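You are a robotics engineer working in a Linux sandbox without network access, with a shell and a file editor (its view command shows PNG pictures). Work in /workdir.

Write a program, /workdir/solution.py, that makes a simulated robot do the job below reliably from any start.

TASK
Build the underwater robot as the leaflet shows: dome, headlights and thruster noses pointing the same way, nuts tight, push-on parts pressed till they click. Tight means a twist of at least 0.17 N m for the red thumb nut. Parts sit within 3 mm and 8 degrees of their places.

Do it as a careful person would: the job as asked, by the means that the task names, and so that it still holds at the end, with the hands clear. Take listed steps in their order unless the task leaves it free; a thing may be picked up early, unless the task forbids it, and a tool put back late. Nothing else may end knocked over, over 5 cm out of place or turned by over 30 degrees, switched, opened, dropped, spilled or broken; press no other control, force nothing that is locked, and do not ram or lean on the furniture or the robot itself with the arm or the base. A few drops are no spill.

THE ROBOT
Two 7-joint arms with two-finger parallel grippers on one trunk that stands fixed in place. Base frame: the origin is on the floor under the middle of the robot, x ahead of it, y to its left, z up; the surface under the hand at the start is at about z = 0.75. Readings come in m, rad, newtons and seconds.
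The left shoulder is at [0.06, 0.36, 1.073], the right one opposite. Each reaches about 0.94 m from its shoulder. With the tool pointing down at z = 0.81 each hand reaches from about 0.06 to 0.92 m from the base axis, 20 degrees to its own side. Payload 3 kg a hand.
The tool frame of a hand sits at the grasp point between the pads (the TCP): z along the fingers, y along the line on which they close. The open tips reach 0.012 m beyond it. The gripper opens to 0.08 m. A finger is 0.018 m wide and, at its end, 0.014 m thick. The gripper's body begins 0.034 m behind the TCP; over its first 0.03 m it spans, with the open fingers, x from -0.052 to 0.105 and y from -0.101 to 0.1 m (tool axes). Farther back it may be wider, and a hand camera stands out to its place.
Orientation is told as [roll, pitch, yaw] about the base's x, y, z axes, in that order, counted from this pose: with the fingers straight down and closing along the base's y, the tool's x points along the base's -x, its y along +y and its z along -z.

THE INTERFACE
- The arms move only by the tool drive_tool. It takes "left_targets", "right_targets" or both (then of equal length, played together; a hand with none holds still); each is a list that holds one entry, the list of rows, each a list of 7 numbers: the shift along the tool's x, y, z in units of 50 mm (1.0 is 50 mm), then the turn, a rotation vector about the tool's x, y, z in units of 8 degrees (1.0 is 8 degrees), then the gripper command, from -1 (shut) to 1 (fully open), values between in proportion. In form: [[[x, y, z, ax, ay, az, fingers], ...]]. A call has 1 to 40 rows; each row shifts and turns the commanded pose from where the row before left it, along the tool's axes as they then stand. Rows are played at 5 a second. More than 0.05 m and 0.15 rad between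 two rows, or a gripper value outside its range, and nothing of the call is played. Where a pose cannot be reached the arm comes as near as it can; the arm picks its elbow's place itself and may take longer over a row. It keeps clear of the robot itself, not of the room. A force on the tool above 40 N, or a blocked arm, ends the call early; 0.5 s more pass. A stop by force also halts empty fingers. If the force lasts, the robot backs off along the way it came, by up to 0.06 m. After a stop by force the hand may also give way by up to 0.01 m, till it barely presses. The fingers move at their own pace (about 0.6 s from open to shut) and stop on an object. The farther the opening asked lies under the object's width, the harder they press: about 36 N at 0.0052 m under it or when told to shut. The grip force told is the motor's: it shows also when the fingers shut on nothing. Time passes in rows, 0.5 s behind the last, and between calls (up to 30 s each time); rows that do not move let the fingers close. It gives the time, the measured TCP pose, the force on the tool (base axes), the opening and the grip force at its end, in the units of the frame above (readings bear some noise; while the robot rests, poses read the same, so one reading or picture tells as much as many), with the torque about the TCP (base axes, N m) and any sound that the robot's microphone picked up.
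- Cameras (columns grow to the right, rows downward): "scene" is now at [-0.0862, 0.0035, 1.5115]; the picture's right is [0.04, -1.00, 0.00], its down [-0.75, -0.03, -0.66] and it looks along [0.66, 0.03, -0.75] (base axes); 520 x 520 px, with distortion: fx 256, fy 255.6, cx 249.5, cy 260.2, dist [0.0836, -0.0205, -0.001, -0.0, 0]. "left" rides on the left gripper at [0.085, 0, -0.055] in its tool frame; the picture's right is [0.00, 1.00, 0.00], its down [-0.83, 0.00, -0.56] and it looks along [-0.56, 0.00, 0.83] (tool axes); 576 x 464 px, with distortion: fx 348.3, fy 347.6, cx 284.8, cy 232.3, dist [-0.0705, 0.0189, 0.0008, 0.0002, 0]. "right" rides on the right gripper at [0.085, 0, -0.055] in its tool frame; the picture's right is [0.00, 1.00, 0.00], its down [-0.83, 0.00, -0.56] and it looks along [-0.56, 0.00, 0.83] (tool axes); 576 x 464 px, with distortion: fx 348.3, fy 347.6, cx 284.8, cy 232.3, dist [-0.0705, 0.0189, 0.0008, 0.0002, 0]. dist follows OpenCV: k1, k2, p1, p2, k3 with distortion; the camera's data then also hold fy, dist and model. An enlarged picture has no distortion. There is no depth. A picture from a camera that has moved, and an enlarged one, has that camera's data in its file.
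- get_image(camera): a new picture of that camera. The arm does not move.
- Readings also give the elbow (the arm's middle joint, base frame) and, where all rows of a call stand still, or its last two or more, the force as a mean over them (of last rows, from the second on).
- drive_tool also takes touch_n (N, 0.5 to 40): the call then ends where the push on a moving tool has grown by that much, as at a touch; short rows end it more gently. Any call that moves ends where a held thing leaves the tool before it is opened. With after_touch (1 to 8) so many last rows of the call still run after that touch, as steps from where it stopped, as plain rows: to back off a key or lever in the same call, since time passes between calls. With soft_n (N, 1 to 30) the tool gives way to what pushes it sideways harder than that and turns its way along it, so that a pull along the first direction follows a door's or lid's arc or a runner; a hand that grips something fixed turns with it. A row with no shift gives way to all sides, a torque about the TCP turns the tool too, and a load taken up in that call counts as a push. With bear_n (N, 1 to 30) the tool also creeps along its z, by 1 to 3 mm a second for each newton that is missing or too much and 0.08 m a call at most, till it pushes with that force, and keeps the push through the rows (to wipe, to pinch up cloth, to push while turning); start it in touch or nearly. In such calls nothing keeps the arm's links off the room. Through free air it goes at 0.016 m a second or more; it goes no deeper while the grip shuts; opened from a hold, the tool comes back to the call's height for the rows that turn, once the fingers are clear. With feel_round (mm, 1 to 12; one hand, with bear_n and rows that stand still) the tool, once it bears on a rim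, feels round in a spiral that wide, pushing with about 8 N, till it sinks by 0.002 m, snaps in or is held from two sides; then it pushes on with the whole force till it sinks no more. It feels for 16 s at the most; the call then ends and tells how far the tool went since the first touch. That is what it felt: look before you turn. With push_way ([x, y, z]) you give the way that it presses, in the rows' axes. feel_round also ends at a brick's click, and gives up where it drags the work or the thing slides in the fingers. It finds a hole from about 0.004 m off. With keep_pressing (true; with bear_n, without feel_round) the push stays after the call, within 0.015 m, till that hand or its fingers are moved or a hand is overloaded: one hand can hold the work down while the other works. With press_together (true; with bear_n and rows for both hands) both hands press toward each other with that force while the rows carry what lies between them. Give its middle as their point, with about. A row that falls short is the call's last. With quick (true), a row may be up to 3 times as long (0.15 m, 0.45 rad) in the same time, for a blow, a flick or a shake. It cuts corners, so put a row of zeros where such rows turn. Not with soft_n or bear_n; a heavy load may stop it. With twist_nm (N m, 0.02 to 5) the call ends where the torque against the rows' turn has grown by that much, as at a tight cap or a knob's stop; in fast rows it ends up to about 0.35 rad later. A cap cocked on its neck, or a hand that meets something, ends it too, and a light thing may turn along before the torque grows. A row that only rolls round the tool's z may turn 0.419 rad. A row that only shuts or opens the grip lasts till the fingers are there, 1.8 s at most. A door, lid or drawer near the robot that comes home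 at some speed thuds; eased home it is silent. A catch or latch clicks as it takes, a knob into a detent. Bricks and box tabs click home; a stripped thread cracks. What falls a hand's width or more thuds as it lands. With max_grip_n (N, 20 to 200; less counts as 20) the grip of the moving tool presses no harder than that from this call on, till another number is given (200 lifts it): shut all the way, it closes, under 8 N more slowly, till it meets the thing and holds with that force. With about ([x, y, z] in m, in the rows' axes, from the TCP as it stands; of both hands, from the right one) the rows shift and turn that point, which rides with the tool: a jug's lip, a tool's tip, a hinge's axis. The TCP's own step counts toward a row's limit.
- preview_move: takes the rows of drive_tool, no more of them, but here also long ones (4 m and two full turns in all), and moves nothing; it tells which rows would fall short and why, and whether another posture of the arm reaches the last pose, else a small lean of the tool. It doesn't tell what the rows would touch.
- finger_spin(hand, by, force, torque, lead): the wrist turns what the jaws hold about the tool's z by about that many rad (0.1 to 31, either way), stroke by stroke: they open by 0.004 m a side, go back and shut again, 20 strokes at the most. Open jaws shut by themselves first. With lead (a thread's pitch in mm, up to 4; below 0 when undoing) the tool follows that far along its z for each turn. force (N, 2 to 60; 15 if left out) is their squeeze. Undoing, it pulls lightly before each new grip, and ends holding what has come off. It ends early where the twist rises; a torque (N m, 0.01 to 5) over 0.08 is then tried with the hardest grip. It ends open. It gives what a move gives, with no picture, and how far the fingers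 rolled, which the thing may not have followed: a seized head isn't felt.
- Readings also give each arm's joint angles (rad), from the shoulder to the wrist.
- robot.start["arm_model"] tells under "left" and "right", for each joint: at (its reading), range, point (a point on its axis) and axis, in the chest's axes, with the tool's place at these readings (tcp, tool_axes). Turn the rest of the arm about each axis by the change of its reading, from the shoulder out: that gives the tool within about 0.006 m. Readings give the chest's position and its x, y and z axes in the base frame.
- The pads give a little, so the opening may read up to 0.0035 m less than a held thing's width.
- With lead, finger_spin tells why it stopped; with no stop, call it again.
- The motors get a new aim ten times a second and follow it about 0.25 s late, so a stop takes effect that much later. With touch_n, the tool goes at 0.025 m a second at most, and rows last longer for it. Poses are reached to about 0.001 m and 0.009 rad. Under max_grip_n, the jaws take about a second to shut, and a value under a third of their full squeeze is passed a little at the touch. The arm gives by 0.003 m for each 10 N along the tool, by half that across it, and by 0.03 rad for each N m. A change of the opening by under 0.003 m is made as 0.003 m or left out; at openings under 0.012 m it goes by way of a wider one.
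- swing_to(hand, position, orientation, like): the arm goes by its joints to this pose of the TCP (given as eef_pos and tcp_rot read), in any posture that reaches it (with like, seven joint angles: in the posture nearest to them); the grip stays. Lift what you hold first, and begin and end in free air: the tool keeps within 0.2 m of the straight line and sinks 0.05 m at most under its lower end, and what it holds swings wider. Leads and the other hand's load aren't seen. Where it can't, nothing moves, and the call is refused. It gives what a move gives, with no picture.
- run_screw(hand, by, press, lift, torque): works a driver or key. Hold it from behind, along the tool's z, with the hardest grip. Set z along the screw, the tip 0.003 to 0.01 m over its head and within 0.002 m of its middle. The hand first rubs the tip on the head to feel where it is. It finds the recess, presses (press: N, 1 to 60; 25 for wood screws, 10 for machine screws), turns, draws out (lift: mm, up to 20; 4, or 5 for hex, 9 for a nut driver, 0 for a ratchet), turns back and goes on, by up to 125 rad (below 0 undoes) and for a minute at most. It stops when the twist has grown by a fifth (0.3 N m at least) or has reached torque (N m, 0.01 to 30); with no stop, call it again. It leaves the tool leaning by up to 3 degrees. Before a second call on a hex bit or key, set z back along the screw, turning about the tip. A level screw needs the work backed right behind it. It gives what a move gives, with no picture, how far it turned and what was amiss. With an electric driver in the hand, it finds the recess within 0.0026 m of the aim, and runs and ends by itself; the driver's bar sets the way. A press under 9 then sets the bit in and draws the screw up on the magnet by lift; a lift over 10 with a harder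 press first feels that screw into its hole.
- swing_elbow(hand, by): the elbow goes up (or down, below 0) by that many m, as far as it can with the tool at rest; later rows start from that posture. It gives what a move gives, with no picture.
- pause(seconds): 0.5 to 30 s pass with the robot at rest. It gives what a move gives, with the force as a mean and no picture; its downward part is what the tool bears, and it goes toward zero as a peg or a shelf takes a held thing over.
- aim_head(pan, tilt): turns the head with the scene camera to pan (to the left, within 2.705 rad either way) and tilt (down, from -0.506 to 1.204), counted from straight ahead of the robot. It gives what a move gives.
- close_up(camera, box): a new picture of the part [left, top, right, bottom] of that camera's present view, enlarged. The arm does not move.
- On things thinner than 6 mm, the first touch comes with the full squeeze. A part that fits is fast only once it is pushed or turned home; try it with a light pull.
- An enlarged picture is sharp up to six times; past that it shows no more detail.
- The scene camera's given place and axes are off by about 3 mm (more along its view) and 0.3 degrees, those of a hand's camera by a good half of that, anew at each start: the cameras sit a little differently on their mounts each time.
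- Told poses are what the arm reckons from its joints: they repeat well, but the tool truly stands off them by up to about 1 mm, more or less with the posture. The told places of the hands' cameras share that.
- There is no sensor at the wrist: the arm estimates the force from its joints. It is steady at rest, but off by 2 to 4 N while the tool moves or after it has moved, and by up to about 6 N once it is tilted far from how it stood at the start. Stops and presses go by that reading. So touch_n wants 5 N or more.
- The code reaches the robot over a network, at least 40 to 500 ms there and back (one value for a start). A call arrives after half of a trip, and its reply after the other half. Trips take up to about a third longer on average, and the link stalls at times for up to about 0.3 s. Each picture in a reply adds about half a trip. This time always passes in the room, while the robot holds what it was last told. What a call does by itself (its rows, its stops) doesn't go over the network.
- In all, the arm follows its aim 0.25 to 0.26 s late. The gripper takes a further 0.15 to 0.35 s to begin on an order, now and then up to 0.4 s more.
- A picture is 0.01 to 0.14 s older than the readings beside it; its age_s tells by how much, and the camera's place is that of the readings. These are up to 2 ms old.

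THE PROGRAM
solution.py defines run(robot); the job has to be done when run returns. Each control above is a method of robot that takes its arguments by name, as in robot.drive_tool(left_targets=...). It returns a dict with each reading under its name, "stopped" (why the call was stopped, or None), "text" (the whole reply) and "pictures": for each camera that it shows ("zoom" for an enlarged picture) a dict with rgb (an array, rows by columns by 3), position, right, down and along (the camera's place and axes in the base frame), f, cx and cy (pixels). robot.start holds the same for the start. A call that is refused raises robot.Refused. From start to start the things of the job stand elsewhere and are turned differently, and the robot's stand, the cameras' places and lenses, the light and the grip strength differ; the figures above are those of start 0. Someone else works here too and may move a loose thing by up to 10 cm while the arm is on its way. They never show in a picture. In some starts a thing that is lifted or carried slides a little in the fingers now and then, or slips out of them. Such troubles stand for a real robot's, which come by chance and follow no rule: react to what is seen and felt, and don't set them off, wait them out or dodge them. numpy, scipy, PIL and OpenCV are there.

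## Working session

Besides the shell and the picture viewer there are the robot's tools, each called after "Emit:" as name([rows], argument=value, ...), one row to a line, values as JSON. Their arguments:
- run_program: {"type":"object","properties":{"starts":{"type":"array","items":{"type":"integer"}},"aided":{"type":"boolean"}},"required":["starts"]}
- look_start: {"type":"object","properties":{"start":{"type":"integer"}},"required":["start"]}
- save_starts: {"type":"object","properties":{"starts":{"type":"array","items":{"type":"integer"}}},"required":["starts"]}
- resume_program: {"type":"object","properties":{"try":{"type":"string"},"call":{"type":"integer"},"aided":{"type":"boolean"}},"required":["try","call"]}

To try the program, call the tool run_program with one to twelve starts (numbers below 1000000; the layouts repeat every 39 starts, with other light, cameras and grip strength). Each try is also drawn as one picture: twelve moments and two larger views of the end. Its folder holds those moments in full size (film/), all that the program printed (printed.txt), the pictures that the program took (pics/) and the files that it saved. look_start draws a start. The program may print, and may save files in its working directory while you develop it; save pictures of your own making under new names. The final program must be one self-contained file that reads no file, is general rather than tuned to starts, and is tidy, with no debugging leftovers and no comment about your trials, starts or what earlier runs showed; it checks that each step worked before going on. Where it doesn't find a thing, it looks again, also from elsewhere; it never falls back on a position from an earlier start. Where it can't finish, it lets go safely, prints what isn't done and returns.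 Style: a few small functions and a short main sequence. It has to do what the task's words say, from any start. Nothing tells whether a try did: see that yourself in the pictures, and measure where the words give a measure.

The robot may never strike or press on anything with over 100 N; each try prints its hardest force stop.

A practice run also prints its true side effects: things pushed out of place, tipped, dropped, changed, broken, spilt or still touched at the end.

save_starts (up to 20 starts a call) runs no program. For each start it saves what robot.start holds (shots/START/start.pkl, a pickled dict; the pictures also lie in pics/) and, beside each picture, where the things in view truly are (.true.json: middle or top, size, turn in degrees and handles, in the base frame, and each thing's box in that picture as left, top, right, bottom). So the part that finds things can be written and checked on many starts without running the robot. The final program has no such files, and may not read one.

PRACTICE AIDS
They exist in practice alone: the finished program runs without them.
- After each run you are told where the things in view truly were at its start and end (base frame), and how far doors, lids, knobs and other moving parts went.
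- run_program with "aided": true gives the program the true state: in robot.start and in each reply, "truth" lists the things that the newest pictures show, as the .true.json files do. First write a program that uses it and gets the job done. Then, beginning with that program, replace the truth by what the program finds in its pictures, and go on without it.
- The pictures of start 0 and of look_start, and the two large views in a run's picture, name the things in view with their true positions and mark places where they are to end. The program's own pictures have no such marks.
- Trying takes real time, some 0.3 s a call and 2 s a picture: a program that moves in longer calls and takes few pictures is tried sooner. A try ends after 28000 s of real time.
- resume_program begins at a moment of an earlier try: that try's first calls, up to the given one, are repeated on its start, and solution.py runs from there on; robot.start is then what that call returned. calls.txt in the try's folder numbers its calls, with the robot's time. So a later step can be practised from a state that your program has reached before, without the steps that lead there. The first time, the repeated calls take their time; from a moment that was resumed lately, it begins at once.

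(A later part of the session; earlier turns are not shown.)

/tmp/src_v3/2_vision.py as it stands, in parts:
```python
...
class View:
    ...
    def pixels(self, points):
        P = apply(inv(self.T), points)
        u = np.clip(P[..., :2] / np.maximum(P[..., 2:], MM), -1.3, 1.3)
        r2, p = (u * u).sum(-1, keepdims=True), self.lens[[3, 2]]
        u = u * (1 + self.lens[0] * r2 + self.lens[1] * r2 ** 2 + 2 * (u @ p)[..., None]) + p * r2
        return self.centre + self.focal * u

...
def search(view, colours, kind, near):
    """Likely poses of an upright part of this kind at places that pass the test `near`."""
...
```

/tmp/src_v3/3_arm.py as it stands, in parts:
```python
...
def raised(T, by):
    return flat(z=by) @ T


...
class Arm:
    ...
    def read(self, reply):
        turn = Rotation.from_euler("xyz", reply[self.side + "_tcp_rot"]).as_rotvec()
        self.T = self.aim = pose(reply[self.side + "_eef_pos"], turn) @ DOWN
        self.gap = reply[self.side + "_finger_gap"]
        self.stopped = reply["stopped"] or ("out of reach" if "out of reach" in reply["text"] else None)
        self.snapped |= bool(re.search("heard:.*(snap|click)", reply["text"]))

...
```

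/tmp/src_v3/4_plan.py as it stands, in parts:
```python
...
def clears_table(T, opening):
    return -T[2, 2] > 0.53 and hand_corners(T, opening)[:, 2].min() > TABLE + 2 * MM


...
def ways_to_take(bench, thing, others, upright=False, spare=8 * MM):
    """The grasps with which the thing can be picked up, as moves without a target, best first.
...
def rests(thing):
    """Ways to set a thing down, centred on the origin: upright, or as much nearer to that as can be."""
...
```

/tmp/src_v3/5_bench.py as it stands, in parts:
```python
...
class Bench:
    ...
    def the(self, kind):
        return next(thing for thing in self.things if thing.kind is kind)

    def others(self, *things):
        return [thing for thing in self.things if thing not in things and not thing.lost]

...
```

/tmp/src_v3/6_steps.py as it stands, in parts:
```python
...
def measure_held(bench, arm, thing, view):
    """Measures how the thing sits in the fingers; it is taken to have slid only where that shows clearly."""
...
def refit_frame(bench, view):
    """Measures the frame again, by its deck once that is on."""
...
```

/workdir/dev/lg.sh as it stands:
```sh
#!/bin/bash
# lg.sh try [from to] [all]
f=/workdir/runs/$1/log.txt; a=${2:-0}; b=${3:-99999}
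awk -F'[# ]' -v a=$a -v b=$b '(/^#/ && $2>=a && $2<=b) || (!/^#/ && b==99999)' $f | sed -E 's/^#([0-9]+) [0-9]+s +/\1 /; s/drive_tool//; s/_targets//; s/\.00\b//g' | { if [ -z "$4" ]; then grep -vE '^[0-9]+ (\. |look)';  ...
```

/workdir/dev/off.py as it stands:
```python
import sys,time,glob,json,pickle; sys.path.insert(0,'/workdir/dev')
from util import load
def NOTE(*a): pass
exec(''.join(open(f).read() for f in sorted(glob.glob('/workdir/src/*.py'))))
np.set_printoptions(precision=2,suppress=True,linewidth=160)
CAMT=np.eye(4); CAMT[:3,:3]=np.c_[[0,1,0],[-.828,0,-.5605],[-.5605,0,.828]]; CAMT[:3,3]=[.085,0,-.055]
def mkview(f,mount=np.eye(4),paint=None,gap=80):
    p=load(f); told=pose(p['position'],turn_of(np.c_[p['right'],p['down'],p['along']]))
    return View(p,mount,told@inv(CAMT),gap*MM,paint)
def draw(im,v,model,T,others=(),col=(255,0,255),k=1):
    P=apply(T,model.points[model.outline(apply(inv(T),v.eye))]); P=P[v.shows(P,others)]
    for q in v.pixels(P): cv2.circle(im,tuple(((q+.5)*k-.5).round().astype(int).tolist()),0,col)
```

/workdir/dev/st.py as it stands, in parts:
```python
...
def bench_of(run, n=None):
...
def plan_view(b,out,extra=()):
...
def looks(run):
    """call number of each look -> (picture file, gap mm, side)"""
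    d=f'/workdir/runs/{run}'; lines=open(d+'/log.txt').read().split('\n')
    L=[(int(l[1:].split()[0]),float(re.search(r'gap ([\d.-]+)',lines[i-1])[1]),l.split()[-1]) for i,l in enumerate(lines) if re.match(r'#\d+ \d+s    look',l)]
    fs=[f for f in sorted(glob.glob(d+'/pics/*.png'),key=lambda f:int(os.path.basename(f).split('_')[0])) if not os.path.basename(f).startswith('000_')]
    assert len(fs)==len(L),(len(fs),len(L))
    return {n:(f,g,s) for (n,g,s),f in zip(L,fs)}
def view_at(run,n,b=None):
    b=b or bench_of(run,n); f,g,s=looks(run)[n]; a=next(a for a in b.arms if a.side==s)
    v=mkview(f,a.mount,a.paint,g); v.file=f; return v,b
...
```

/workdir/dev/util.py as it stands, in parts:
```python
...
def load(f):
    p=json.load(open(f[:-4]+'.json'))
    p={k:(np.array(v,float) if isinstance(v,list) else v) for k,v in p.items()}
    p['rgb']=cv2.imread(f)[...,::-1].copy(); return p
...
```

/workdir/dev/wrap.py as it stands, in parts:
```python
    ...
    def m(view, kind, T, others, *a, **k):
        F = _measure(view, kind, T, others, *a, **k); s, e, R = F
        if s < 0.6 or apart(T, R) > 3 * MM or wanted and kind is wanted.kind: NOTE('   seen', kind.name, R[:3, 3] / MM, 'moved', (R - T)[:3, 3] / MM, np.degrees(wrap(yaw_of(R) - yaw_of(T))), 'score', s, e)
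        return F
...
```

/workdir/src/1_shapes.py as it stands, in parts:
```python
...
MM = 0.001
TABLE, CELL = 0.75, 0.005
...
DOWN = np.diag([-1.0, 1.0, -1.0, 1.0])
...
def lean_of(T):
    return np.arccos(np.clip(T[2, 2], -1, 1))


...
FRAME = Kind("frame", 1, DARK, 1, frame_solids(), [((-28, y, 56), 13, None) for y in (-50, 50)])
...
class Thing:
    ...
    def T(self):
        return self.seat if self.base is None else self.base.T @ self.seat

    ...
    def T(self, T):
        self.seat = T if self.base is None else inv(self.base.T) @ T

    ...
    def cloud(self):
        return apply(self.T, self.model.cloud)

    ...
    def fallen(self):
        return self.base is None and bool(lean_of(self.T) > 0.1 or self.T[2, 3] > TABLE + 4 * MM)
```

View /tmp/a.png

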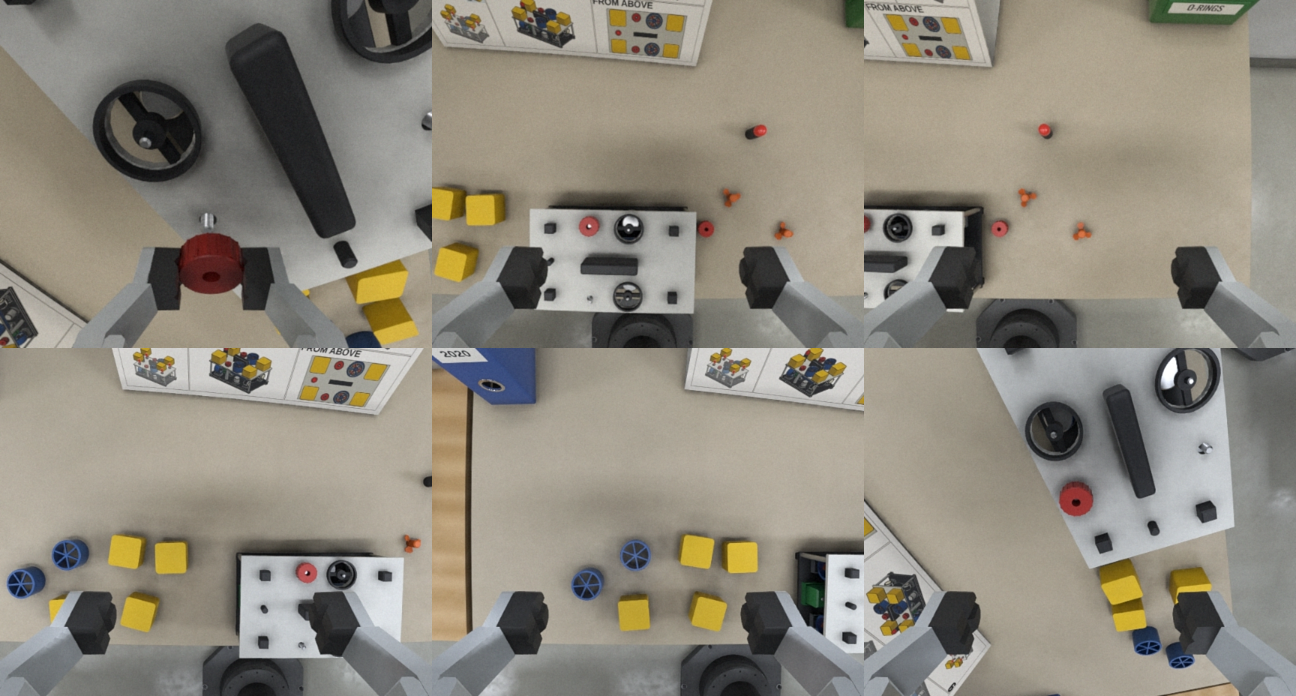

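```bash
cd /workdir; grep -h "finger_spin" runs/022*/log.txt runs/020*/log.txt | grep -v "strokes: 0" | sed -E "s/^#([0-9]+) ([0-9]+)s +. finger_spin \{'hand': '(.)[a-z]*'.*\} \[([^]]*)\] \[[^ ]+ [^ ]+ ([^]]*)\] gap ([^ ]+) F.* ([-0-9.]+)\] (.*)fingers rolled:(.*)/\3 \4 yaw \5 gap \6 q7 \7 \8\9/; s/STOP //; s/(the )?twist at the wrist rose to the torque asked for/TIGHT/; s/\| strokes: //" | awk '{$2="";$3=""; print}' | cut -c1-100 | sed 's/  */ /g; s/\.00//g' | paste - - | head -48; python3 -c "
import pickle; s=pickle.load(open('/workdir/shots/0/start.pkl','rb'))
for k in ('left','right'): print(s['arm_model'][k]['range'])"
```

```text
r 851.60 yaw -67.49 gap 36.30 q7 1.74 17.977 7	r 851.20 yaw -67.90 gap 36.30 q7 1.75 15.708 6
r 850.70 yaw 42.91 gap 37.10 q7 -0.04 t the wrist rose to the torque asked for 59 5	r 853 yaw -87.66 gap 37.80 q7 2.07 19.373 7
r 854.20 yaw -87.49 gap 56.90 q7 2.08 15.708 6	r 852.50 yaw 27.67 gap 36.70 q7 0.29 t the wrist rose to the torque asked for 4.119 4
l 851.80 yaw 130.81 gap 37.30 q7 -3.25 17.628 7	l 850 yaw 120.38 gap 36.30 q7 -3.41 15.882 6
l 849.80 yaw 104.68 gap 36.30 q7 -3.60 11.659 8	l 848.30 yaw -114.19 gap 56.40 q7 -1.31 t the wrist rose to the torque asked for 1.518 4
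r 861.10 yaw -78.50 gap 37.30 q7 1.78 18.326 7	r 859.40 yaw -79.18 gap 36.30 q7 1.79 15.708 6
r 857.80 yaw -88.87 gap 37 q7 1.96 9.425 8	r 857.50 yaw 31.40 gap 37.30 q7 0.02 7.33 7
r 855.50 yaw -46.58 gap 36.60 q7 1.28 10.786 8	r 854.50 yaw -2.64 gap 38.30 q7 0.56 t the wrist rose to the torque asked for 5.445 4
r 854.40 yaw -83.42 gap 37 q7 1.88 17.104 6	r 850.10 yaw -84.40 gap 38 q7 1.89 15.708 6
r 851.70 yaw -70.19 gap 37.80 q7 1.78 17.977 7	r 848.30 yaw -70.76 gap 37.80 q7 1.79 15.708 6
r 848.80 yaw 82.28 gap 37.20 q7 -0.68 t the wrist rose to the torque asked for 4.102 4	r 851.30 yaw -81.42 gap 36.30 q7 2.05 19.199 7
r 848.80 yaw -82.39 gap 36.30 q7 2.05 15.708 6	r 848.60 yaw -27.27 gap 36.30 q7 1.18 t the wrist rose to the torque asked for 2.356 3
r 851.40 yaw -72.08 gap 37.20 q7 1.82 17.977 7	r 850.10 yaw -72.77 gap 36.30 q7 1.83 15.708 6
r 872.40 yaw 108.17 gap 80 q7 -1.10 n the tool changed by as much as was asked 3.142 2	r 852.80 yaw -71.39 gap 36.20 q7 1.77 17.977 7
r 861 yaw 108 gap 79.70 q7 -1.15 n the tool changed by as much as was asked 12.566 5	r 850.40 yaw -71.10 gap 36.30 q7 1.76 17.977 7
r 849.30 yaw -71.51 gap 36.30 q7 1.76 15.708 6	r 848.80 yaw 149.89 gap 37.20 q7 -1.82 t the wrist rose to the torque asked for 4.102 5
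r 851.10 yaw -90.53 gap 37.40 q7 2.08 19.373 7	r 849.60 yaw -80.62 gap 36.30 q7 1.97 15.533 6
r 849.30 yaw -20.23 gap 36.30 q7 1.03 t the wrist rose to the torque asked for 2.356 3	r 852.30 yaw -73.40 gap 36.40 q7 1.80 stops so far: 1, the hardest at 40 N | 17.977 7
r 849 yaw -74.20 gap 36.20 q7 1.81 stops so far: 1, the hardest at 40 N | 15.708 6	r 847.40 yaw 90.93 gap 37.10 q7 -0.87 t the wrist rose to the torque asked for stops so far: 1, th
r 852.30 yaw -82.79 gap 36.20 q7 2.03 stops so far: 1, the hardest at 40 N | 19.199 7	r 851 yaw -82.91 gap 36.20 q7 2.03 stops so far: 1, the hardest at 40 N | 15.708 6
r 848.90 yaw 24.98 gap 36.40 q7 0.32 stops so far: 1, the hardest at 40 N | 7.33 7	r 849.30 yaw 80.50 gap 37.10 q7 -0.64 t the wrist rose to the torque asked for stops so far: 1, th
r 851.20 yaw -70.36 gap 37.20 q7 1.75 17.977 7	r 849.40 yaw -70.87 gap 36.10 q7 1.76 15.708 6
r 848.60 yaw 100.38 gap 37 q7 -1.02 t the wrist rose to the torque asked for 4.084 5	l 853.90 yaw 109.09 gap 36.10 q7 -3.44 19.024 7
l 851.40 yaw 108.52 gap 36.10 q7 -3.42 15.708 6	l 851.40 yaw 50.42 gap 36.50 q7 1.34 t the wrist rose to the torque asked for 7.819 8
r 851.80 yaw -70.02 gap 36.40 q7 1.79 stops so far: 1, the hardest at 40 N | 17.977 7	r 849.50 yaw -70.02 gap 36.10 q7 1.78 stops so far: 1, the hardest at 40 N | 15.708 6
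r 849.20 yaw 32.72 gap 37 q7 0.13 t the wrist rose to the torque asked for stops so far: 1, the	l 855.90 yaw 100.50 gap 37 q7 -3.30 stops so far: 1, the hardest at 40 N | 19.199 7
l 852.30 yaw 99.81 gap 36.10 q7 -3.31 stops so far: 1, the hardest at 40 N | 15.708 6	l 851.10 yaw -175.21 gap 36.40 q7 -1.86 stops so far: 1, the hardest at 40 N | 96 7
l 851.10 yaw -123.19 gap 37 q7 -0.96 t the wrist rose to the torque asked for stops so far: 1, 	r 850.80 yaw -70.30 gap 37.30 q7 1.69 17.977 7
r 872.50 yaw 99.01 gap 79.90 q7 -1.06 n the tool changed by as much as was asked 9.599 4	r 851.60 yaw -69.90 gap 36.20 q7 1.77 17.977 7
r 851.10 yaw -70.82 gap 36.20 q7 1.79 15.708 6	r 848.20 yaw 99.29 gap 37 q7 -0.95 t the wrist rose to the torque asked for 4.102 5
l 851.70 yaw 109.38 gap 37.10 q7 -3.40 19.024 7	l 848.60 yaw 109.43 gap 36.20 q7 -3.40 15.708 6
l 850 yaw -39.53 gap 37 q7 -0.08 t the wrist rose to the torque asked for 3.648 5	r 852.50 yaw -77.69 gap 36.20 q7 1.85 18.151 7
r 852 yaw -78.09 gap 36.20 q7 1.85 15.708 6	r 851 yaw 101.81 gap 36.20 q7 -1.08 t the wrist rose to the torque asked for 4.102 4
r 852.70 yaw -87.61 gap 36.20 q7 2.05 19.373 7	r 851.90 yaw -88.12 gap 36.20 q7 2.07 15.708 6
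r 851.80 yaw -26.30 gap 36.20 q7 1.09 t the wrist rose to the torque asked for 2.356 3	
[[-2.86234, 2.86234], [-1.72788, 1.72788], [-2.86234, 2.86234], [0.10472, 3.03687], [-2.86234, 2.86234], [-0.57596, 3.12414], [-3.64774, 2.07694]]
[[-2.86234, 2.86234], [-1.72788, 1.72788], [-2.86234, 2.86234], [0.10472, 3.03687], [-2.86234, 2.86234], [-0.57596, 3.12414], [-3.64774, 2.07694]]
```

```bash
cd /workdir; W=170 dev/lg.sh 022_start15 200 226 all | sed -E "s/ F \[[^]]*\]//" | grep -v "mount\|seen" | tail -12; echo; W=130 dev/lg.sh 022_start15 340 460 | grep -v "mount\|seen" | tail -42
```

```text
219 .  {'right': 3} [714.70 -75.70 813] [0 -0.11 90.41] gap 25.70 q [0.14 0.87 0.34 1.48 -0.34 0.85 -0.98]  
220 .  {'right': 1} [714.50 -76.30 842.40] [0.11 -0.11 90.41] gap 25.70 q [0.13 0.82 0.35 1.49 -0.33 0.89 -0.99]  
222 fit frame moved [-0.08 0.20 0.19] [-0 0 0.01] share 0.82
222 fit headlight moved [0.70 0.23 0.36] [-0.08 0.35 -0.88] share 0.85
222 verify headlight [0.70 0.23 0.36] [-0.08 0.35 -0.88] 0.85
222 > install headlight[76 -45]
222 > move_aside headlight@[753.99 -167.78 750]-85.36
222 > take headlight@[753.99 -167.78 750]-85.36 right cost 2.7 tilt 21 w 27 to [759.87 -388.46 750] lean 0
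223 .  {'right': 18} [766.90 -160.10 873.20] [2.41 19.25 11.80] gap 34.70 q [0.23 1.29 0.12 0.45 -0.04 1.73 0.08] STOP h right hand out of reach, appr
223 TROUBLE the right arm was stopped on its way: out of reach
223 > overview
224 .  {'right': 33} [699.30 -10.10 1077] [0.23 34.32 -179.51] gap 79.90 q [0.15 0.37 0.43 1.75 -0.76 0.64 -2.11]  

367 fit thruster moved [1.01 -0.05 -0.06] [0 -0 0.37] share 0.83
367 fit thruster moved [1.13 1.76 -0.92] [1.69 -0.01 0.21] share 0.94
370 insert thruster off [-0.19 0.79 1.02]
372 pressed 20 [0.95 0.04 0.02] True
377 fit frame moved [-0.46 0.41 -0.03] [-0 0 -0.07] share 0.87
377 fit thruster moved [-0.16 -0.50 0.52] [0.18 0.09 -0.26] share 0.94
377 verify thruster [-0.16 -0.50 0.52] [0.18 0.09 -0.26] 0.94
377 > install thruster[-76 -45]
377 > take thruster@[654.31 -357.53 750]-106.39 right cost 4.1 tilt 0 w 26 to [625.55 73.02 763.31] lean 0
383 > insert thruster@[655.58 -358.30 750]-103.05 frame@[670.83 -2.81 749.31]-89.79
386 fit frame moved [0 0.07 0.42] [-0 0 -0.08] share 0.83
386 fit thruster moved [0.28 0.03 0.02] [-0 0 0.26] share 0.90
386 fit thruster moved [0.36 0.66 0.28] [1.58 -0.01 -0.02] share 0.98
389 insert thruster off [-0.37 0.32 2.47]
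391 pressed 20 [0.27 0.37 0.76] True
396 fit frame moved [-0.21 0.70 -0.11] [-0 0 0.27] share 0.82
396 fit thruster moved [-0.19 -0.64 1.47] [0.19 0.21 -0.68] share 0.94
396 verify thruster [-0.19 -0.64 1.47] [0.19 0.21 -0.68] 0.94
396 > install pressure hull[12.05 0]
396 > move_aside pressure hull@[862.90 -156.70 750]-84.99
396 > take pressure hull@[862.90 -156.70 750]-84.99 right cost 2.9 tilt 26 w 47 to [818.80 -226.34 750] lean 0
402 > put_down pressure hull@[865.41 -155.76 750]-84.30 right cost 2.9 tilt 26 w 47 to [818.80 -226.34 750] lean 0
405 fit pressure hull moved [-0.01 0.81 0.30] [-0.01 -0.04 0.09] share 0.84
405 fit pressure hull moved [-0.44 0.69 0.43] [-0.03 0.25 0.35] share 0.85
411 > install pressure hull[12.05 0]
411 > take pressure hull@[819.13 -226.20 750]-84.83 right cost 5.0 tilt 26 w 47 to [671.68 -14.65 763.61] lean 0
417 > insert pressure hull@[819.12 -225.45 750]-84.75 frame@[671.60 -2.60 749.61]-89.60
420 fit frame moved [-0 0 0] [0 0 -0] share 0
420 TROUBLE the frame is not where it was
421 > put_down pressure hull@[671.78 -15.46 796.51]-89.41 right cost 1.2 tilt 26 w 46 to [714.86 -226.29 750] lean 0
424 fit pressure hull moved [0 0.14 0.11] [0.05 -0.03 0.12] share 0.79
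424 fit pressure hull moved [0.91 0.45 -0.86] [0.09 -1.29 -0.11] share 0.79
430 > overview
444 > install pressure hull[12.05 0]
444 > take pressure hull@[715.11 -227.72 750]-89.77 right cost 3.8 tilt 7 w 47 to [671.68 -14.65 763.61] lean 0
452 > insert pressure hull@[716.31 -226.61 750]-89.91 frame@[671.60 -2.60 749.61]-89.60
455 fit frame moved [-1.46 -0.90 -0.02] [-0 0 -0.15] share 0.90
455 fit pressure hull moved [0.14 0.85 -0.03] [-0.03 0 -0.29] share 0.77
455 fit pressure hull moved [0.08 0.97 0.24] [-0.05 0.23 -0.42] share 0.88
458 fit frame moved [0.23 0.04 -0.12] [0 0 0.14] share 0.98
458 fit pressure hull moved [0.21 0.27 -0.12] [-0.01 0 -0.12] share 0.84
458 fit pressure hull moved [0.14 0.33 0.03] [-0.02 0.19 -0.19] share 0.87
```

```bash
cd /workdir; grep "^#223 " runs/022_start15/log.txt | head -1 | cut -c150-; grep -h "fit frame\|fit deck" runs/022*/log.txt | awk '$NF<0.7' | sed -E 's/^#([0-9]+) [0-9]+s +/\1 /' | head -30; echo; W=150 dev/lg.sh 022_start4 376 398 all | sed -E "s/ q \[[^]]*\]//" | grep -v "mount\|seen" | tail -22
```

```text
 1.73 0.08] STOP h right hand out of reach, approached as far as the arm can: row 16 (row 16: the arm is stretched; short by 0.007 m and 0.105 rad)
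212 fit frame moved [2.36 0.52 0.89] [0.00 -0.00 -1.51] share 0.47
252 fit frame moved [1.45 0.66 -1.45] [-0.00 -0.00 0.19] share 0.52
255 fit frame moved [0.02 -0.15 -0.13] [-0.00 0.00 -0.41] share 0.50
263 fit frame moved [0.28 -0.13 1.06] [-0.00 -0.00 0.08] share 0.47
145 fit frame moved [1.12 0.38 -0.01] [-0.00 0.00 -0.08] share 0.69
153 fit frame moved [-0.75 0.25 -0.39] [-0.00 0.00 0.08] share 0.69
420 fit frame moved [-0.00 0.00 0.00] [0.00 0.00 -0.00] share 0.00
515 fit deck moved [0.28 -0.58 1.46] [-0.00 -0.00 -0.21] share 0.24
432 fit frame moved [1.64 -0.99 -0.41] [0.00 -0.00 -0.47] share 0.59
677 fit deck moved [0.12 0.02 0.01] [0.00 -0.00 -0.04] share 0.69
334 fit deck moved [-2.79 1.39 0.75] [0.00 0.00 -1.76] share 0.57
171 fit frame moved [-0.45 -0.76 -0.03] [0.00 0.00 -0.04] share 0.66
307 fit frame moved [0.00 0.00 0.00] [0.00 0.00 0.00] share 0.00
272 fit frame moved [1.53 0.65 0.30] [-0.00 -0.00 0.21] share 0.60
275 fit frame moved [0.17 0.10 0.01] [-0.00 -0.00 -0.07] share 0.60
486 fit deck moved [0.02 0.12 -0.00] [0.00 0.00 -0.06] share 0.64
498 fit deck moved [-0.01 -0.15 0.10] [0.00 -0.00 0.09] share 0.69
362 fit frame moved [-0.48 -2.68 0.33] [-0.00 0.00 -0.84] share 0.42
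423 fit frame moved [3.56 -1.70 -1.04] [-0.00 -0.00 0.06] share 0.59
473 fit frame moved [-1.50 -1.87 -1.14] [0.00 0.00 -1.36] share 0.50
476 fit frame moved [-0.18 -0.93 -0.17] [0.00 -0.00 -0.15] share 0.56
514 fit frame moved [0.00 0.00 0.00] [0.00 0.00 -0.00] share 0.00
797 fit deck moved [0.00 0.00 0.00] [-0.00 -0.00 -0.00] share 0.00
837 fit deck moved [0.31 0.38 0.34] [-0.00 0.00 0.00] share 0.67
1880 fit deck moved [-0.23 0.36 -0.04] [0.00 0.00 0.01] share 0.69

385 fit frame moved [0.18 -0.14 0.19] [-0 0 -0.21] share 0.86
385 fit thruster moved [-1.69 0.05 -0.02] [0 -0 -0.47] share 0.89
385 fit thruster moved [-1.67 1.04 -0.45] [1.06 -0 -0.49] share 0.89
386 .  {'left': 1} [574.70 137.60 832.70] [-0.52 0 -0.29] gap 25.60 F [0.30 0.50 -1.30]  
388 fit frame moved [-0.23 0.10 0.01] [-0 0 0.10] share 0.87
388 fit thruster moved [-0.22 0.08 0.02] [-0 0 0.04] share 0.90
388 fit thruster moved [-0.21 0.95 -0.16] [1.22 0.01 0.06] share 0.90
389 .  {'left': 2} [574.70 136.80 825.90] [0 0 -0.29] gap 25.60 F [0.10 0.10 -1]  
391 .  {'left': 10, 'touch_n': 8} [574.40 136.70 820.80] [0 0 -0.29] gap 25.60 F [-0.10 0.70 -0.50] STOP row 7
391 insert thruster off [0.40 0.01 6.62]
392 .  {'left': 5, 'bear_n': 20, 'push_way': [-0.0, -0.0, 1.0]} [574.70 136.60 820.70] [0.11 0.06 -0.17] gap 25.60 F [-6.60 3.70 19.10] q [0.32 0.46 0
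393 .  {'left': 1, 'touch_n': 5} [574.70 137.10 820.30] [0 0 -0.29] gap 25.60 F [-1 0 -2] STOP row 1 (left han
393 pressed 20 [0.30 0 6.12] False
394 .  {'left': 5, 'bear_n': 25, 'push_way': [-0.0, -0.0, 1.0], 'feel_round': 3} [575.50 135.10 816.10] [-1.32 0.92 1.32] gap 25.60 F [-2 -0.20 7.90] 
395 .  {'left': 1, 'touch_n': 5} [575.70 135.50 817.40] [-1.49 0.97 0.40] gap 25.60 F [0 -2.60 -2.10]  
395 pressed 25 [0.41 -2.93 3.18] False
396 .  {'left': 5, 'bear_n': 30, 'push_way': [-0.016999181178498714, 0.02599331427942092, 0.9995175713573183], 'feel_round': 3} [574.10 133.70 815.90]
397 .  {'left': 1, 'touch_n': 5} [572.90 133.30 818.50] [-1.20 1.09 0.52] gap 25.60 F [3.30 1.90 -1.90]  
397 pressed 30 [-2.49 -4.88 4.29] False
397 TROUBLE the thruster does not click in
398 .  {'left': 4, 'touch_n': 10} [571.70 131.90 834] [-1.55 1.20 0.52] gap 25.60 F [0.50 -0.90 -3.70]  
398 > put_down thruster@[570.98 132.67 782.67]-89.83 left cost 0.1 tilt 0 w 26 to [639.99 258.45 750] lean 0
```

```bash
cd /workdir; W=125 dev/lg.sh 022_start46 | grep -E "TROUBLE|identified|> take" | sed -E 's/cost.* tilt/tilt/; s/\.[0-9]+//g' | sed -n 3,200p | awk 'NR<14 || (NR>22 && NR<50)'
```

```text
68 > take thruster@[657 -24 750]-102 right tilt 0 w 26 to [625 -341 750] lean 0
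77 TROUBLE the right arm was stopped on its way: stopped in row 7 (right hand): the held thing left the tool; the commanded p
102 identified thruster [649 -38 759] lean 73 match 0 edges 0
102 > take thruster@[649 -38 760]83 lean 73 right tilt 56 w 36 to [821 -438 750] lean 0
140 identified thruster [823 -437 748] lean 6 match 0 edges 0
140 > take thruster@[823 -437 751]-67 lean 7 right tilt 6 w 26 to [818 -416 750] lean 0
178 identified thruster [817 -417 748] lean 0 match 0 edges 0
178 > take propeller guard@[694 170 750]33 left tilt 0 w 46 to [595 300 750] lean 0
195 > take ballast weight@[711 -40 750]-0 right tilt 7 w 24 to [625 -330 750] lean 0
212 > take frame@[823 85 750]-95 left tilt 0 w 13 to [640 40 750] lean 0
226 > take ballast weight@[625 -332 750]-0 right tilt 0 w 24 to [685 18 764] lean 0
248 > take ballast weight@[772 -103 750]-0 right tilt 7 w 24 to [595 17 763] lean 0
255 TROUBLE the right arm was stopped on its way: stopped in row 4 (right hand): the held thing left the tool; the commanded 
435 > take thruster@[758 -372 750]-69 right tilt 0 w 26 to [595 114 763] lean 0
454 > take pressure hull@[849 -139 750]-82 right tilt 26 w 47 to [800 -111 750] lean 0
469 > take pressure hull@[801 -111 750]-142 right tilt 7 w 47 to [639 26 763] lean 0
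489 > take deck@[828 367 750]-92 left tilt 0 w 70 to [640 38 825] lean 0
511 > take thumb nut@[767 -218 750]-0 right tilt 0 w 24 to [688 69 830] lean 0
520 TROUBLE the right arm was stopped on its way: stopped in row 10 (right hand): the held thing left the tool; the commanded
545 identified thumb nut [823 -299 765] lean 178 match 0 edges 0
545 > take thumb nut@[823 -299 765]130 lean 179 right tilt 168 w 24 to [815 -357 769] lean 138
583 identified thumb nut [829 -363 764] lean 178 match 0 edges 0
583 > take thumb nut@[829 -363 765]179 lean 179 right tilt 180 w 24 to [815 -374 769] lean 146
621 identified thumb nut [820 -375 765] lean 179 match 0 edges 0
621 > take thumb nut@[820 -375 765]73 lean 179 right tilt 168 w 24 to [814 -374 769] lean 138
659 identified thumb nut [820 -373 765] lean 179 match 0 edges 0
659 > take thumb nut@[820 -373 765]-95 lean 179 right tilt 174 w 24 to [817 -377 769] lean 146
697 identified thumb nut [825 -369 765] lean 178 match 0 edges 0
697 > take thumb nut@[825 -369 765]148 lean 179 right tilt 180 w 24 to [816 -373 769] lean 146
735 identified thumb nut [821 -374 764] lean 178 match 0 edges 0
735 > take thumb nut@[821 -374 765]7 lean 179 right tilt 168 w 24 to [815 -375 769] lean 138
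773 identified thumb nut [825 -375 765] lean 178 match 0 edges 0
773 > take thumb nut@[825 -375 765]-174 lean 179 right tilt 174 w 24 to [815 -375 769] lean 146
811 identified thumb nut [822 -374 764] lean 178 match 0 edges 0
811 > take thumb nut@[822 -374 765]-173 lean 179 right tilt 168 w 24 to [815 -375 769] lean 138
849 identified thumb nut [837 -374 765] lean 178 match 0 edges 0
849 > take thumb nut@[837 -374 765]173 lean 178 right tilt 180 w 24 to [815 -374 769] lean 146
887 identified thumb nut [819 -374 765] lean 179 match 0 edges 0
887 > take thumb nut@[819 -374 765]-110 lean 179 right tilt 174 w 24 to [816 -377 768] lean 146
925 identified thumb nut [817 -375 764] lean 178 match 0 edges 0
```

```bash
cd /workdir; cat > dev/ins.py <<'EOF'
import re,glob,sys,collections,numpy as np
np.set_printoptions(precision=1,suppress=True)
for batch in sys.argv[1:]:
    D=collections.defaultdict(list)
    for f in sorted(glob.glob(f'/workdir/runs/{batch}_*/log.txt')):
        for l in open(f):
            if m:=re.search(r'> take .*? (left|right) cost',l): side=m[1][0]
            if m:=re.search(r's insert (.*) off \[(.*)\]',l): D[m[1]].append(side+f'{float(m[2].split()[2]):.0f}')
            if (m:=re.search(r's (pressed 25|pressed 30|felt)',l)): D[last][-1]+='!'
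            if m:=re.search(r's insert (.*) off',l): last=m[1]
    print(batch)
    for k,v in D.items(): print('  ',k,' '.join(v))
EOF
python3 dev/ins.py 020 022; for s in 4 14 15 40 41 42 45 46; do grep -h " mount" runs/022_start$s/log.txt | head -2 | cut -d' ' -f4- | tr '\n' ' '; echo; done
```

```text
020
   ballast weight r-0 r0 l-0 r-0 r1 r0 r0 r0 r-0 r9! r8! r7! r7! r1 r1
   battery pack r7 r8 r6 r7 r6
   headlight r6 r6 r6 r6 r5 r7 r7 r8 r8 r6
   thruster l1 r2 r1 r2 l1 r2 r1 r1
   pressure hull r1 r0 r-0 r3!
   deck l1 l1 l1 l0
   thumb nut r5 l6 r5 r6 l7 r6 r5
   propeller r2 r6 l8! r2 r8! r1!
   beacon r10 r10! r10!
   propeller guard l1 l1 l2 l2 l2 l0
   float l1 l1! l1! l2 l1 l1 l1 l1 l1 l1 l1 l1
022
   ballast weight r0 l7! l2 r1 r-0 r0 r0 r1 r0 r1 r-0 r1 r1 r0 r-1 r0 r0
   battery pack r7 r9 r7 r6 r7 r7 r7 r7
   headlight r7 r9 r6 r7 r8 r9 r6 r6 r8 r7 r9 r8 r8 r6 r6 r8
   thruster r2 r2 r1 r2 l6! l7!! l3 r2 r3 r1 r3 r1 r2 r2 l8!! l11! r2 r2
   pressure hull r1 r1 r1 r1 r1 r1 r1 r1
   deck l2 l0 l1 l-0 l1 l1 l-0 l1
   thumb nut r8 r7 l7 r15 l16 l16 l16 l16 l16 l16 r6 r6 r7 r6 r6 r6 r6 r8 r6 l8
   propeller r8! r8! r6 r3 r3 r3 r8! r7! r3 l7!
   beacon r0 r9! r9 r9! r0
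   propeller guard l1 l1 l5 l1 l1! l1! l0 l12 l1 l4!
   float l1 l2 l1 l1 l1 l1 l1 l1 l1 l1! l1! l1! l1 r13! l-0 l1 l1! l1 l1! l2
[-1.22 -0.42 -3.60 -0.31 -0.75 0.09] 1.00 [1.80 0.11 -0.97 0.01 1.27 -0.32] 1.00 
[1.17 0.18 -0.39 -0.16 1.25 0.87] 1.00 [0.12 -0.77 -1.22 0.71 0.06 -0.66] 1.00 
[0.60 1.29 1.28 -1.19 0.80 1.46] 1.00 [1.38 -1.28 0.83 1.11 -0.07 -1.68] 1.00 
[1.11 -0.07 -0.90 -0.14 1.54 1.58] 0.96 [1.08 -0.39 -1.47 0.08 1.13 -0.58] 1.00 
[2.02 -0.65 0.30 0.39 1.50 -0.70] 0.97 [-0.26 0.71 -3.13 -0.56 -0.90 -1.01] 0.86 
[0.40 0.25 1.54 0.08 0.07 -0.36] 0.84 [-0.24 -0.77 2.98 0.74 0.02 0.09] 1.00 
[0.74 0.88 1.96 -0.37 1.29 2.64] 0.99 [-0.66 -1.32 -1.44 0.64 -0.70 -0.58] 0.95 
[-0.85 -0.44 3.39 0.67 -0.59 -0.20] 1.00 [2.24 -0.55 -0.85 0.53 -0.17 -4.30] 1.00 
```

```bash
cd /workdir; W=150 dev/lg.sh 022_start45 412 440 | grep -v "mount\|seen"; cat > /tmp/t.py <<'EOF'
exec(open('dev/st.py').read())
r=[]
for run,n,m in [('022_start4',388,391),('022_start45',429,432)]:
    L=sorted(looks(run)); n=[x for x in L if x<=m][-1]; v,b=view_at(run,n); print(n)
    t=next(t for t in b.things if isinstance(t.base,Arm)); t.base.T=v.tool; arm=t.base; arm.gap=v.gap
    refit_frame(b,v); measure_held(b,arm,t,v)
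    k=3; im=cv2.resize(cv2.imread(v.file),None,fx=k,fy=k,interpolation=cv2.INTER_CUBIC)
    draw(im,v,t.model,t.T,k=k,col=(0,255,255)); f=b.the(FRAME); draw(im,v,f.model,f.T,b.others(f),k=k)
    c=(v.pixels(t.T[:3,3])*k).astype(int); r.append(im[c[1]-280:c[1]+420,c[0]-330:c[0]+330])
cv2.imwrite('/tmp/a.png',np.hstack(r))
EOF
python3 /tmp/t.py
```

```text
412 fit frame moved [-0.68 0.23 0.04] [0 0 -0.04] share 0.93
412 fit thruster moved [0.03 -0.46 0.30] [0.27 0.12 0.35] share 0.95
412 verify thruster [0.03 -0.46 0.30] [0.27 0.12 0.35] 0.95
412 > install thruster[-76 -45]
412 > take thruster@[792.23 128.57 750]-88.67 left cost 4.0 tilt 0 w 26 to [598.40 118.13 763.25] lean 0
420 > insert thruster@[788.18 125.34 750]-89.52 frame@[643.96 42.46 749.25]-89.58
423 fit frame moved [3.56 -1.70 -1.04] [-0 -0 0.06] share 0.59
423 fit thruster moved [0.67 -0.14 -0.02] [-0 -0 0.53] share 0.77
423 fit thruster moved [0.78 -2.64 -0.70] [-3.61 -0.01 0.40] share 0.87
426 fit frame moved [0.28 -1.26 -0.13] [-0 -0 -0.03] share 0.86
426 fit thruster moved [0.19 0.04 0.01] [-0 -0.01 0.14] share 0.79
426 fit thruster moved [0.21 -1.50 -0.14] [-3.32 0.01 0.07] share 0.92
429 fit frame moved [0.13 0.14 0.20] [-0 0 0.05] share 0.87
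429 fit thruster moved [0.27 0.21 0.12] [-0 -0.01 0.09] share 0.81
429 fit thruster moved [0.27 -1.29 0.17] [-3.33 0.02 0] share 0.90
432 insert thruster off [0.79 0.49 8.14]
434 pressed 20 [0.90 -0.62 7.94] False
436 pressed 25 [-2.98 -0.88 11.75] False
438 pressed 30 [-4.01 5.27 11.14] False
438 TROUBLE the thruster does not click in
439 > put_down thruster@[591.39 119.39 789.22]-85.09 left cost 0.6 tilt 10 w 26 to [789.71 123.44 750] lean 0
388
429
```

View /tmp/a.png

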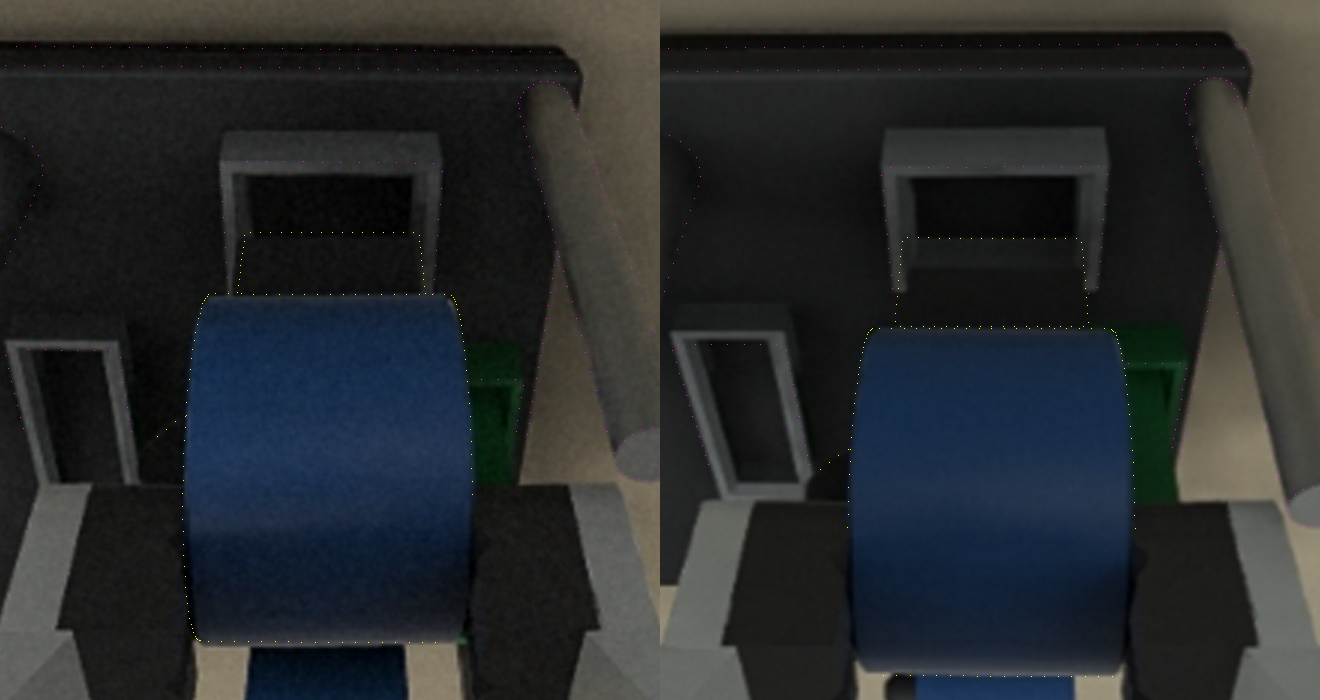

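```bash
cd /workdir; cat > /tmp/t.py <<'EOF'
exec(open('dev/st.py').read())
L=sorted(looks('022_start46')); n=[x for x in L if x>583][0]
b=bench_of('022_start46',n); t=b.fallen()[0]; print(t.kind.name,t.middle,(t.cloud[:,2].min()-TABLE)/MM,np.degrees(lean_of(t.T)))
plan_view(b,'/tmp/a.png')
W=ways_to_take(b,t,b.others(t)); print(len(W))
from collections import Counter
print(sorted(Counter((round(np.degrees(lean_of(t.T@w.grasp.T@DOWN))/6)*6) for w in W).items()))
for rest in rests(t):
    fit=[w for w in W if clears_table(raised(rest,TABLE)@w.grasp.T,w.grasp.width+4*MM)]
    print(round(np.degrees(lean_of(rest))),len(fit),end='; ')
EOF
python3 /tmp/t.py;  W=125 dev/lg.sh 022_start46 1100 1700 | grep -E "TROUBLE|> take" | sed -E 's/cost.* tilt/tilt/; s/\.[0-9]+//g' | head -20;  W=125 dev/lg.sh 022_start46 255 435 | grep -E "TROUBLE|ident|> take" | sed -E 's/cost.* tilt/tilt/; s/\.[0-9]+ /& /g' | head
```

```text
thumb nut [ 0.83 -0.36  0.76] 0.0 178.89345646036938
65
[(0, 11), (6, 15), (12, 5), (18, 6), (24, 9), (30, 10), (36, 5), (42, 2), (48, 2)]
0 0; 9 0; 9 0; 17 0; 17 0; 26 0; 26 0; 34 0; 34 0; 43 0; 43 0; 52 0; 52 0; 60 0; 60 0; 69 0; 69 0; 77 0; 77 0; 86 0; 86 0; 95 0; 95 0; 103 0; 103 0; 112 0; 112 0; 120 0; 120 0; 129 0; 129 0; 138 0; 138 0; 146 9; 146 8; 179 65; 1115 > take thumb nut@[824 -374 765]-138 lean 179 right tilt 174 w 24 to [815 -374 769] lean 14
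1153 > take thumb nut@[823 -375 765]172 lean 179 right tilt 168 w 24 to [815 -374 769] lean 138
1154 TROUBLE the right arm was stopped on its way: out of reach
1179 > take thumb nut@[823 -375 765]-158 lean 179 right tilt 180 w 24 to [815 -375 769] lean 14
1217 > take thumb nut@[818 -375 765]-175 lean 179 right tilt 168 w 24 to [814 -375 769] lean 13
1255 > take thumb nut@[822 -374 765]-179 lean 179 right tilt 168 w 24 to [815 -373 769] lean 13
1293 > take thumb nut@[825 -376 765]174 lean 179 right tilt 180 w 24 to [815 -374 769] lean 146
1331 > take thumb nut@[822 -374 765]10 lean 179 right tilt 180 w 24 to [816 -376 769] lean 146
1369 > take thumb nut@[823 -372 765]125 lean 179 right tilt 174 w 24 to [816 -373 768] lean 146
1407 > take thumb nut@[822 -377 765]-104 lean 179 right tilt 180 w 24 to [816 -377 769] lean 14
1445 > take thumb nut@[821 -374 765]-131 lean 179 right tilt 180 w 24 to [816 -376 768] lean 14
1483 > take thumb nut@[818 -375 765]-118 lean 179 right tilt 168 w 24 to [815 -377 769] lean 138
1521 > take thumb nut@[821 -373 765]145 lean 179 right tilt 168 w 24 to [815 -373 769] lean 138
1559 > take thumb nut@[831 -377 765]69 lean 179 right tilt 174 w 24 to [816 -372 769] lean 146
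1597 > take thumb nut@[824 -377 765]-150 lean 179 right tilt 174 w 24 to [815 -376 769] lean 14
1604 TROUBLE the right arm was stopped on its way: stopped in row 10 (right hand): the held thing left the tool; the commande
1629 > take thumb nut@[827 -376 761]105 lean 88 right tilt 84 w 24 to [814 -376 756] lean 52
1667 > take thumb nut@[811 -378 750]-112 right tilt 0 w 24 to [688 69 830] lean 0
1692 > take thumb nut@[596 224 750]-0 left tilt 21 w 24 to [580 225 750] lean 0
255 TROUBLE the right arm was stopped on its way: stopped in row 4 (right hand): the held thing left the tool; the commanded 
280 identified ballast weight [760.02  -115.02  761.49] lean 88.92  match 0.61  edges 0.82
280 > take thruster@[764.07  -152.35  750]-70.20  right tilt 0 w 26 to [758.83  -371.75  750] lean 0
295 > take ballast weight@[760.02  -115.02  761.95]-70.06  lean 89 right tilt 66 w 24 to [610.89  -313.10  751.68] lean 
333 identified ballast weight [610.27  -314.10  750.18] lean 0.25  match 0.96  edges 0.88
333 > take ballast weight@[610.27  -314.10  750]11.64  right tilt 0 w 24 to [595.11  17.15  763.56] lean 0
350 > take battery pack@[803.71  -284.47  750]64.20  right tilt 0 w 42 to [641.19  119.10  763.29] lean 0
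372 > take headlight@[700.12  -342.61  750]-86.59  right tilt 0 w 22 to [684.50  -38.34  763.48] lean 0
394 > take headlight@[581.57  -131.55  750]-101.26  right tilt 0 w 22 to [595.62  -36.54  763.59] lean 0
413 > take thruster@[817.61  -415.67  750]-67.64  right tilt 0 w 26 to [686.37  114.93  763.40] lean 0
```

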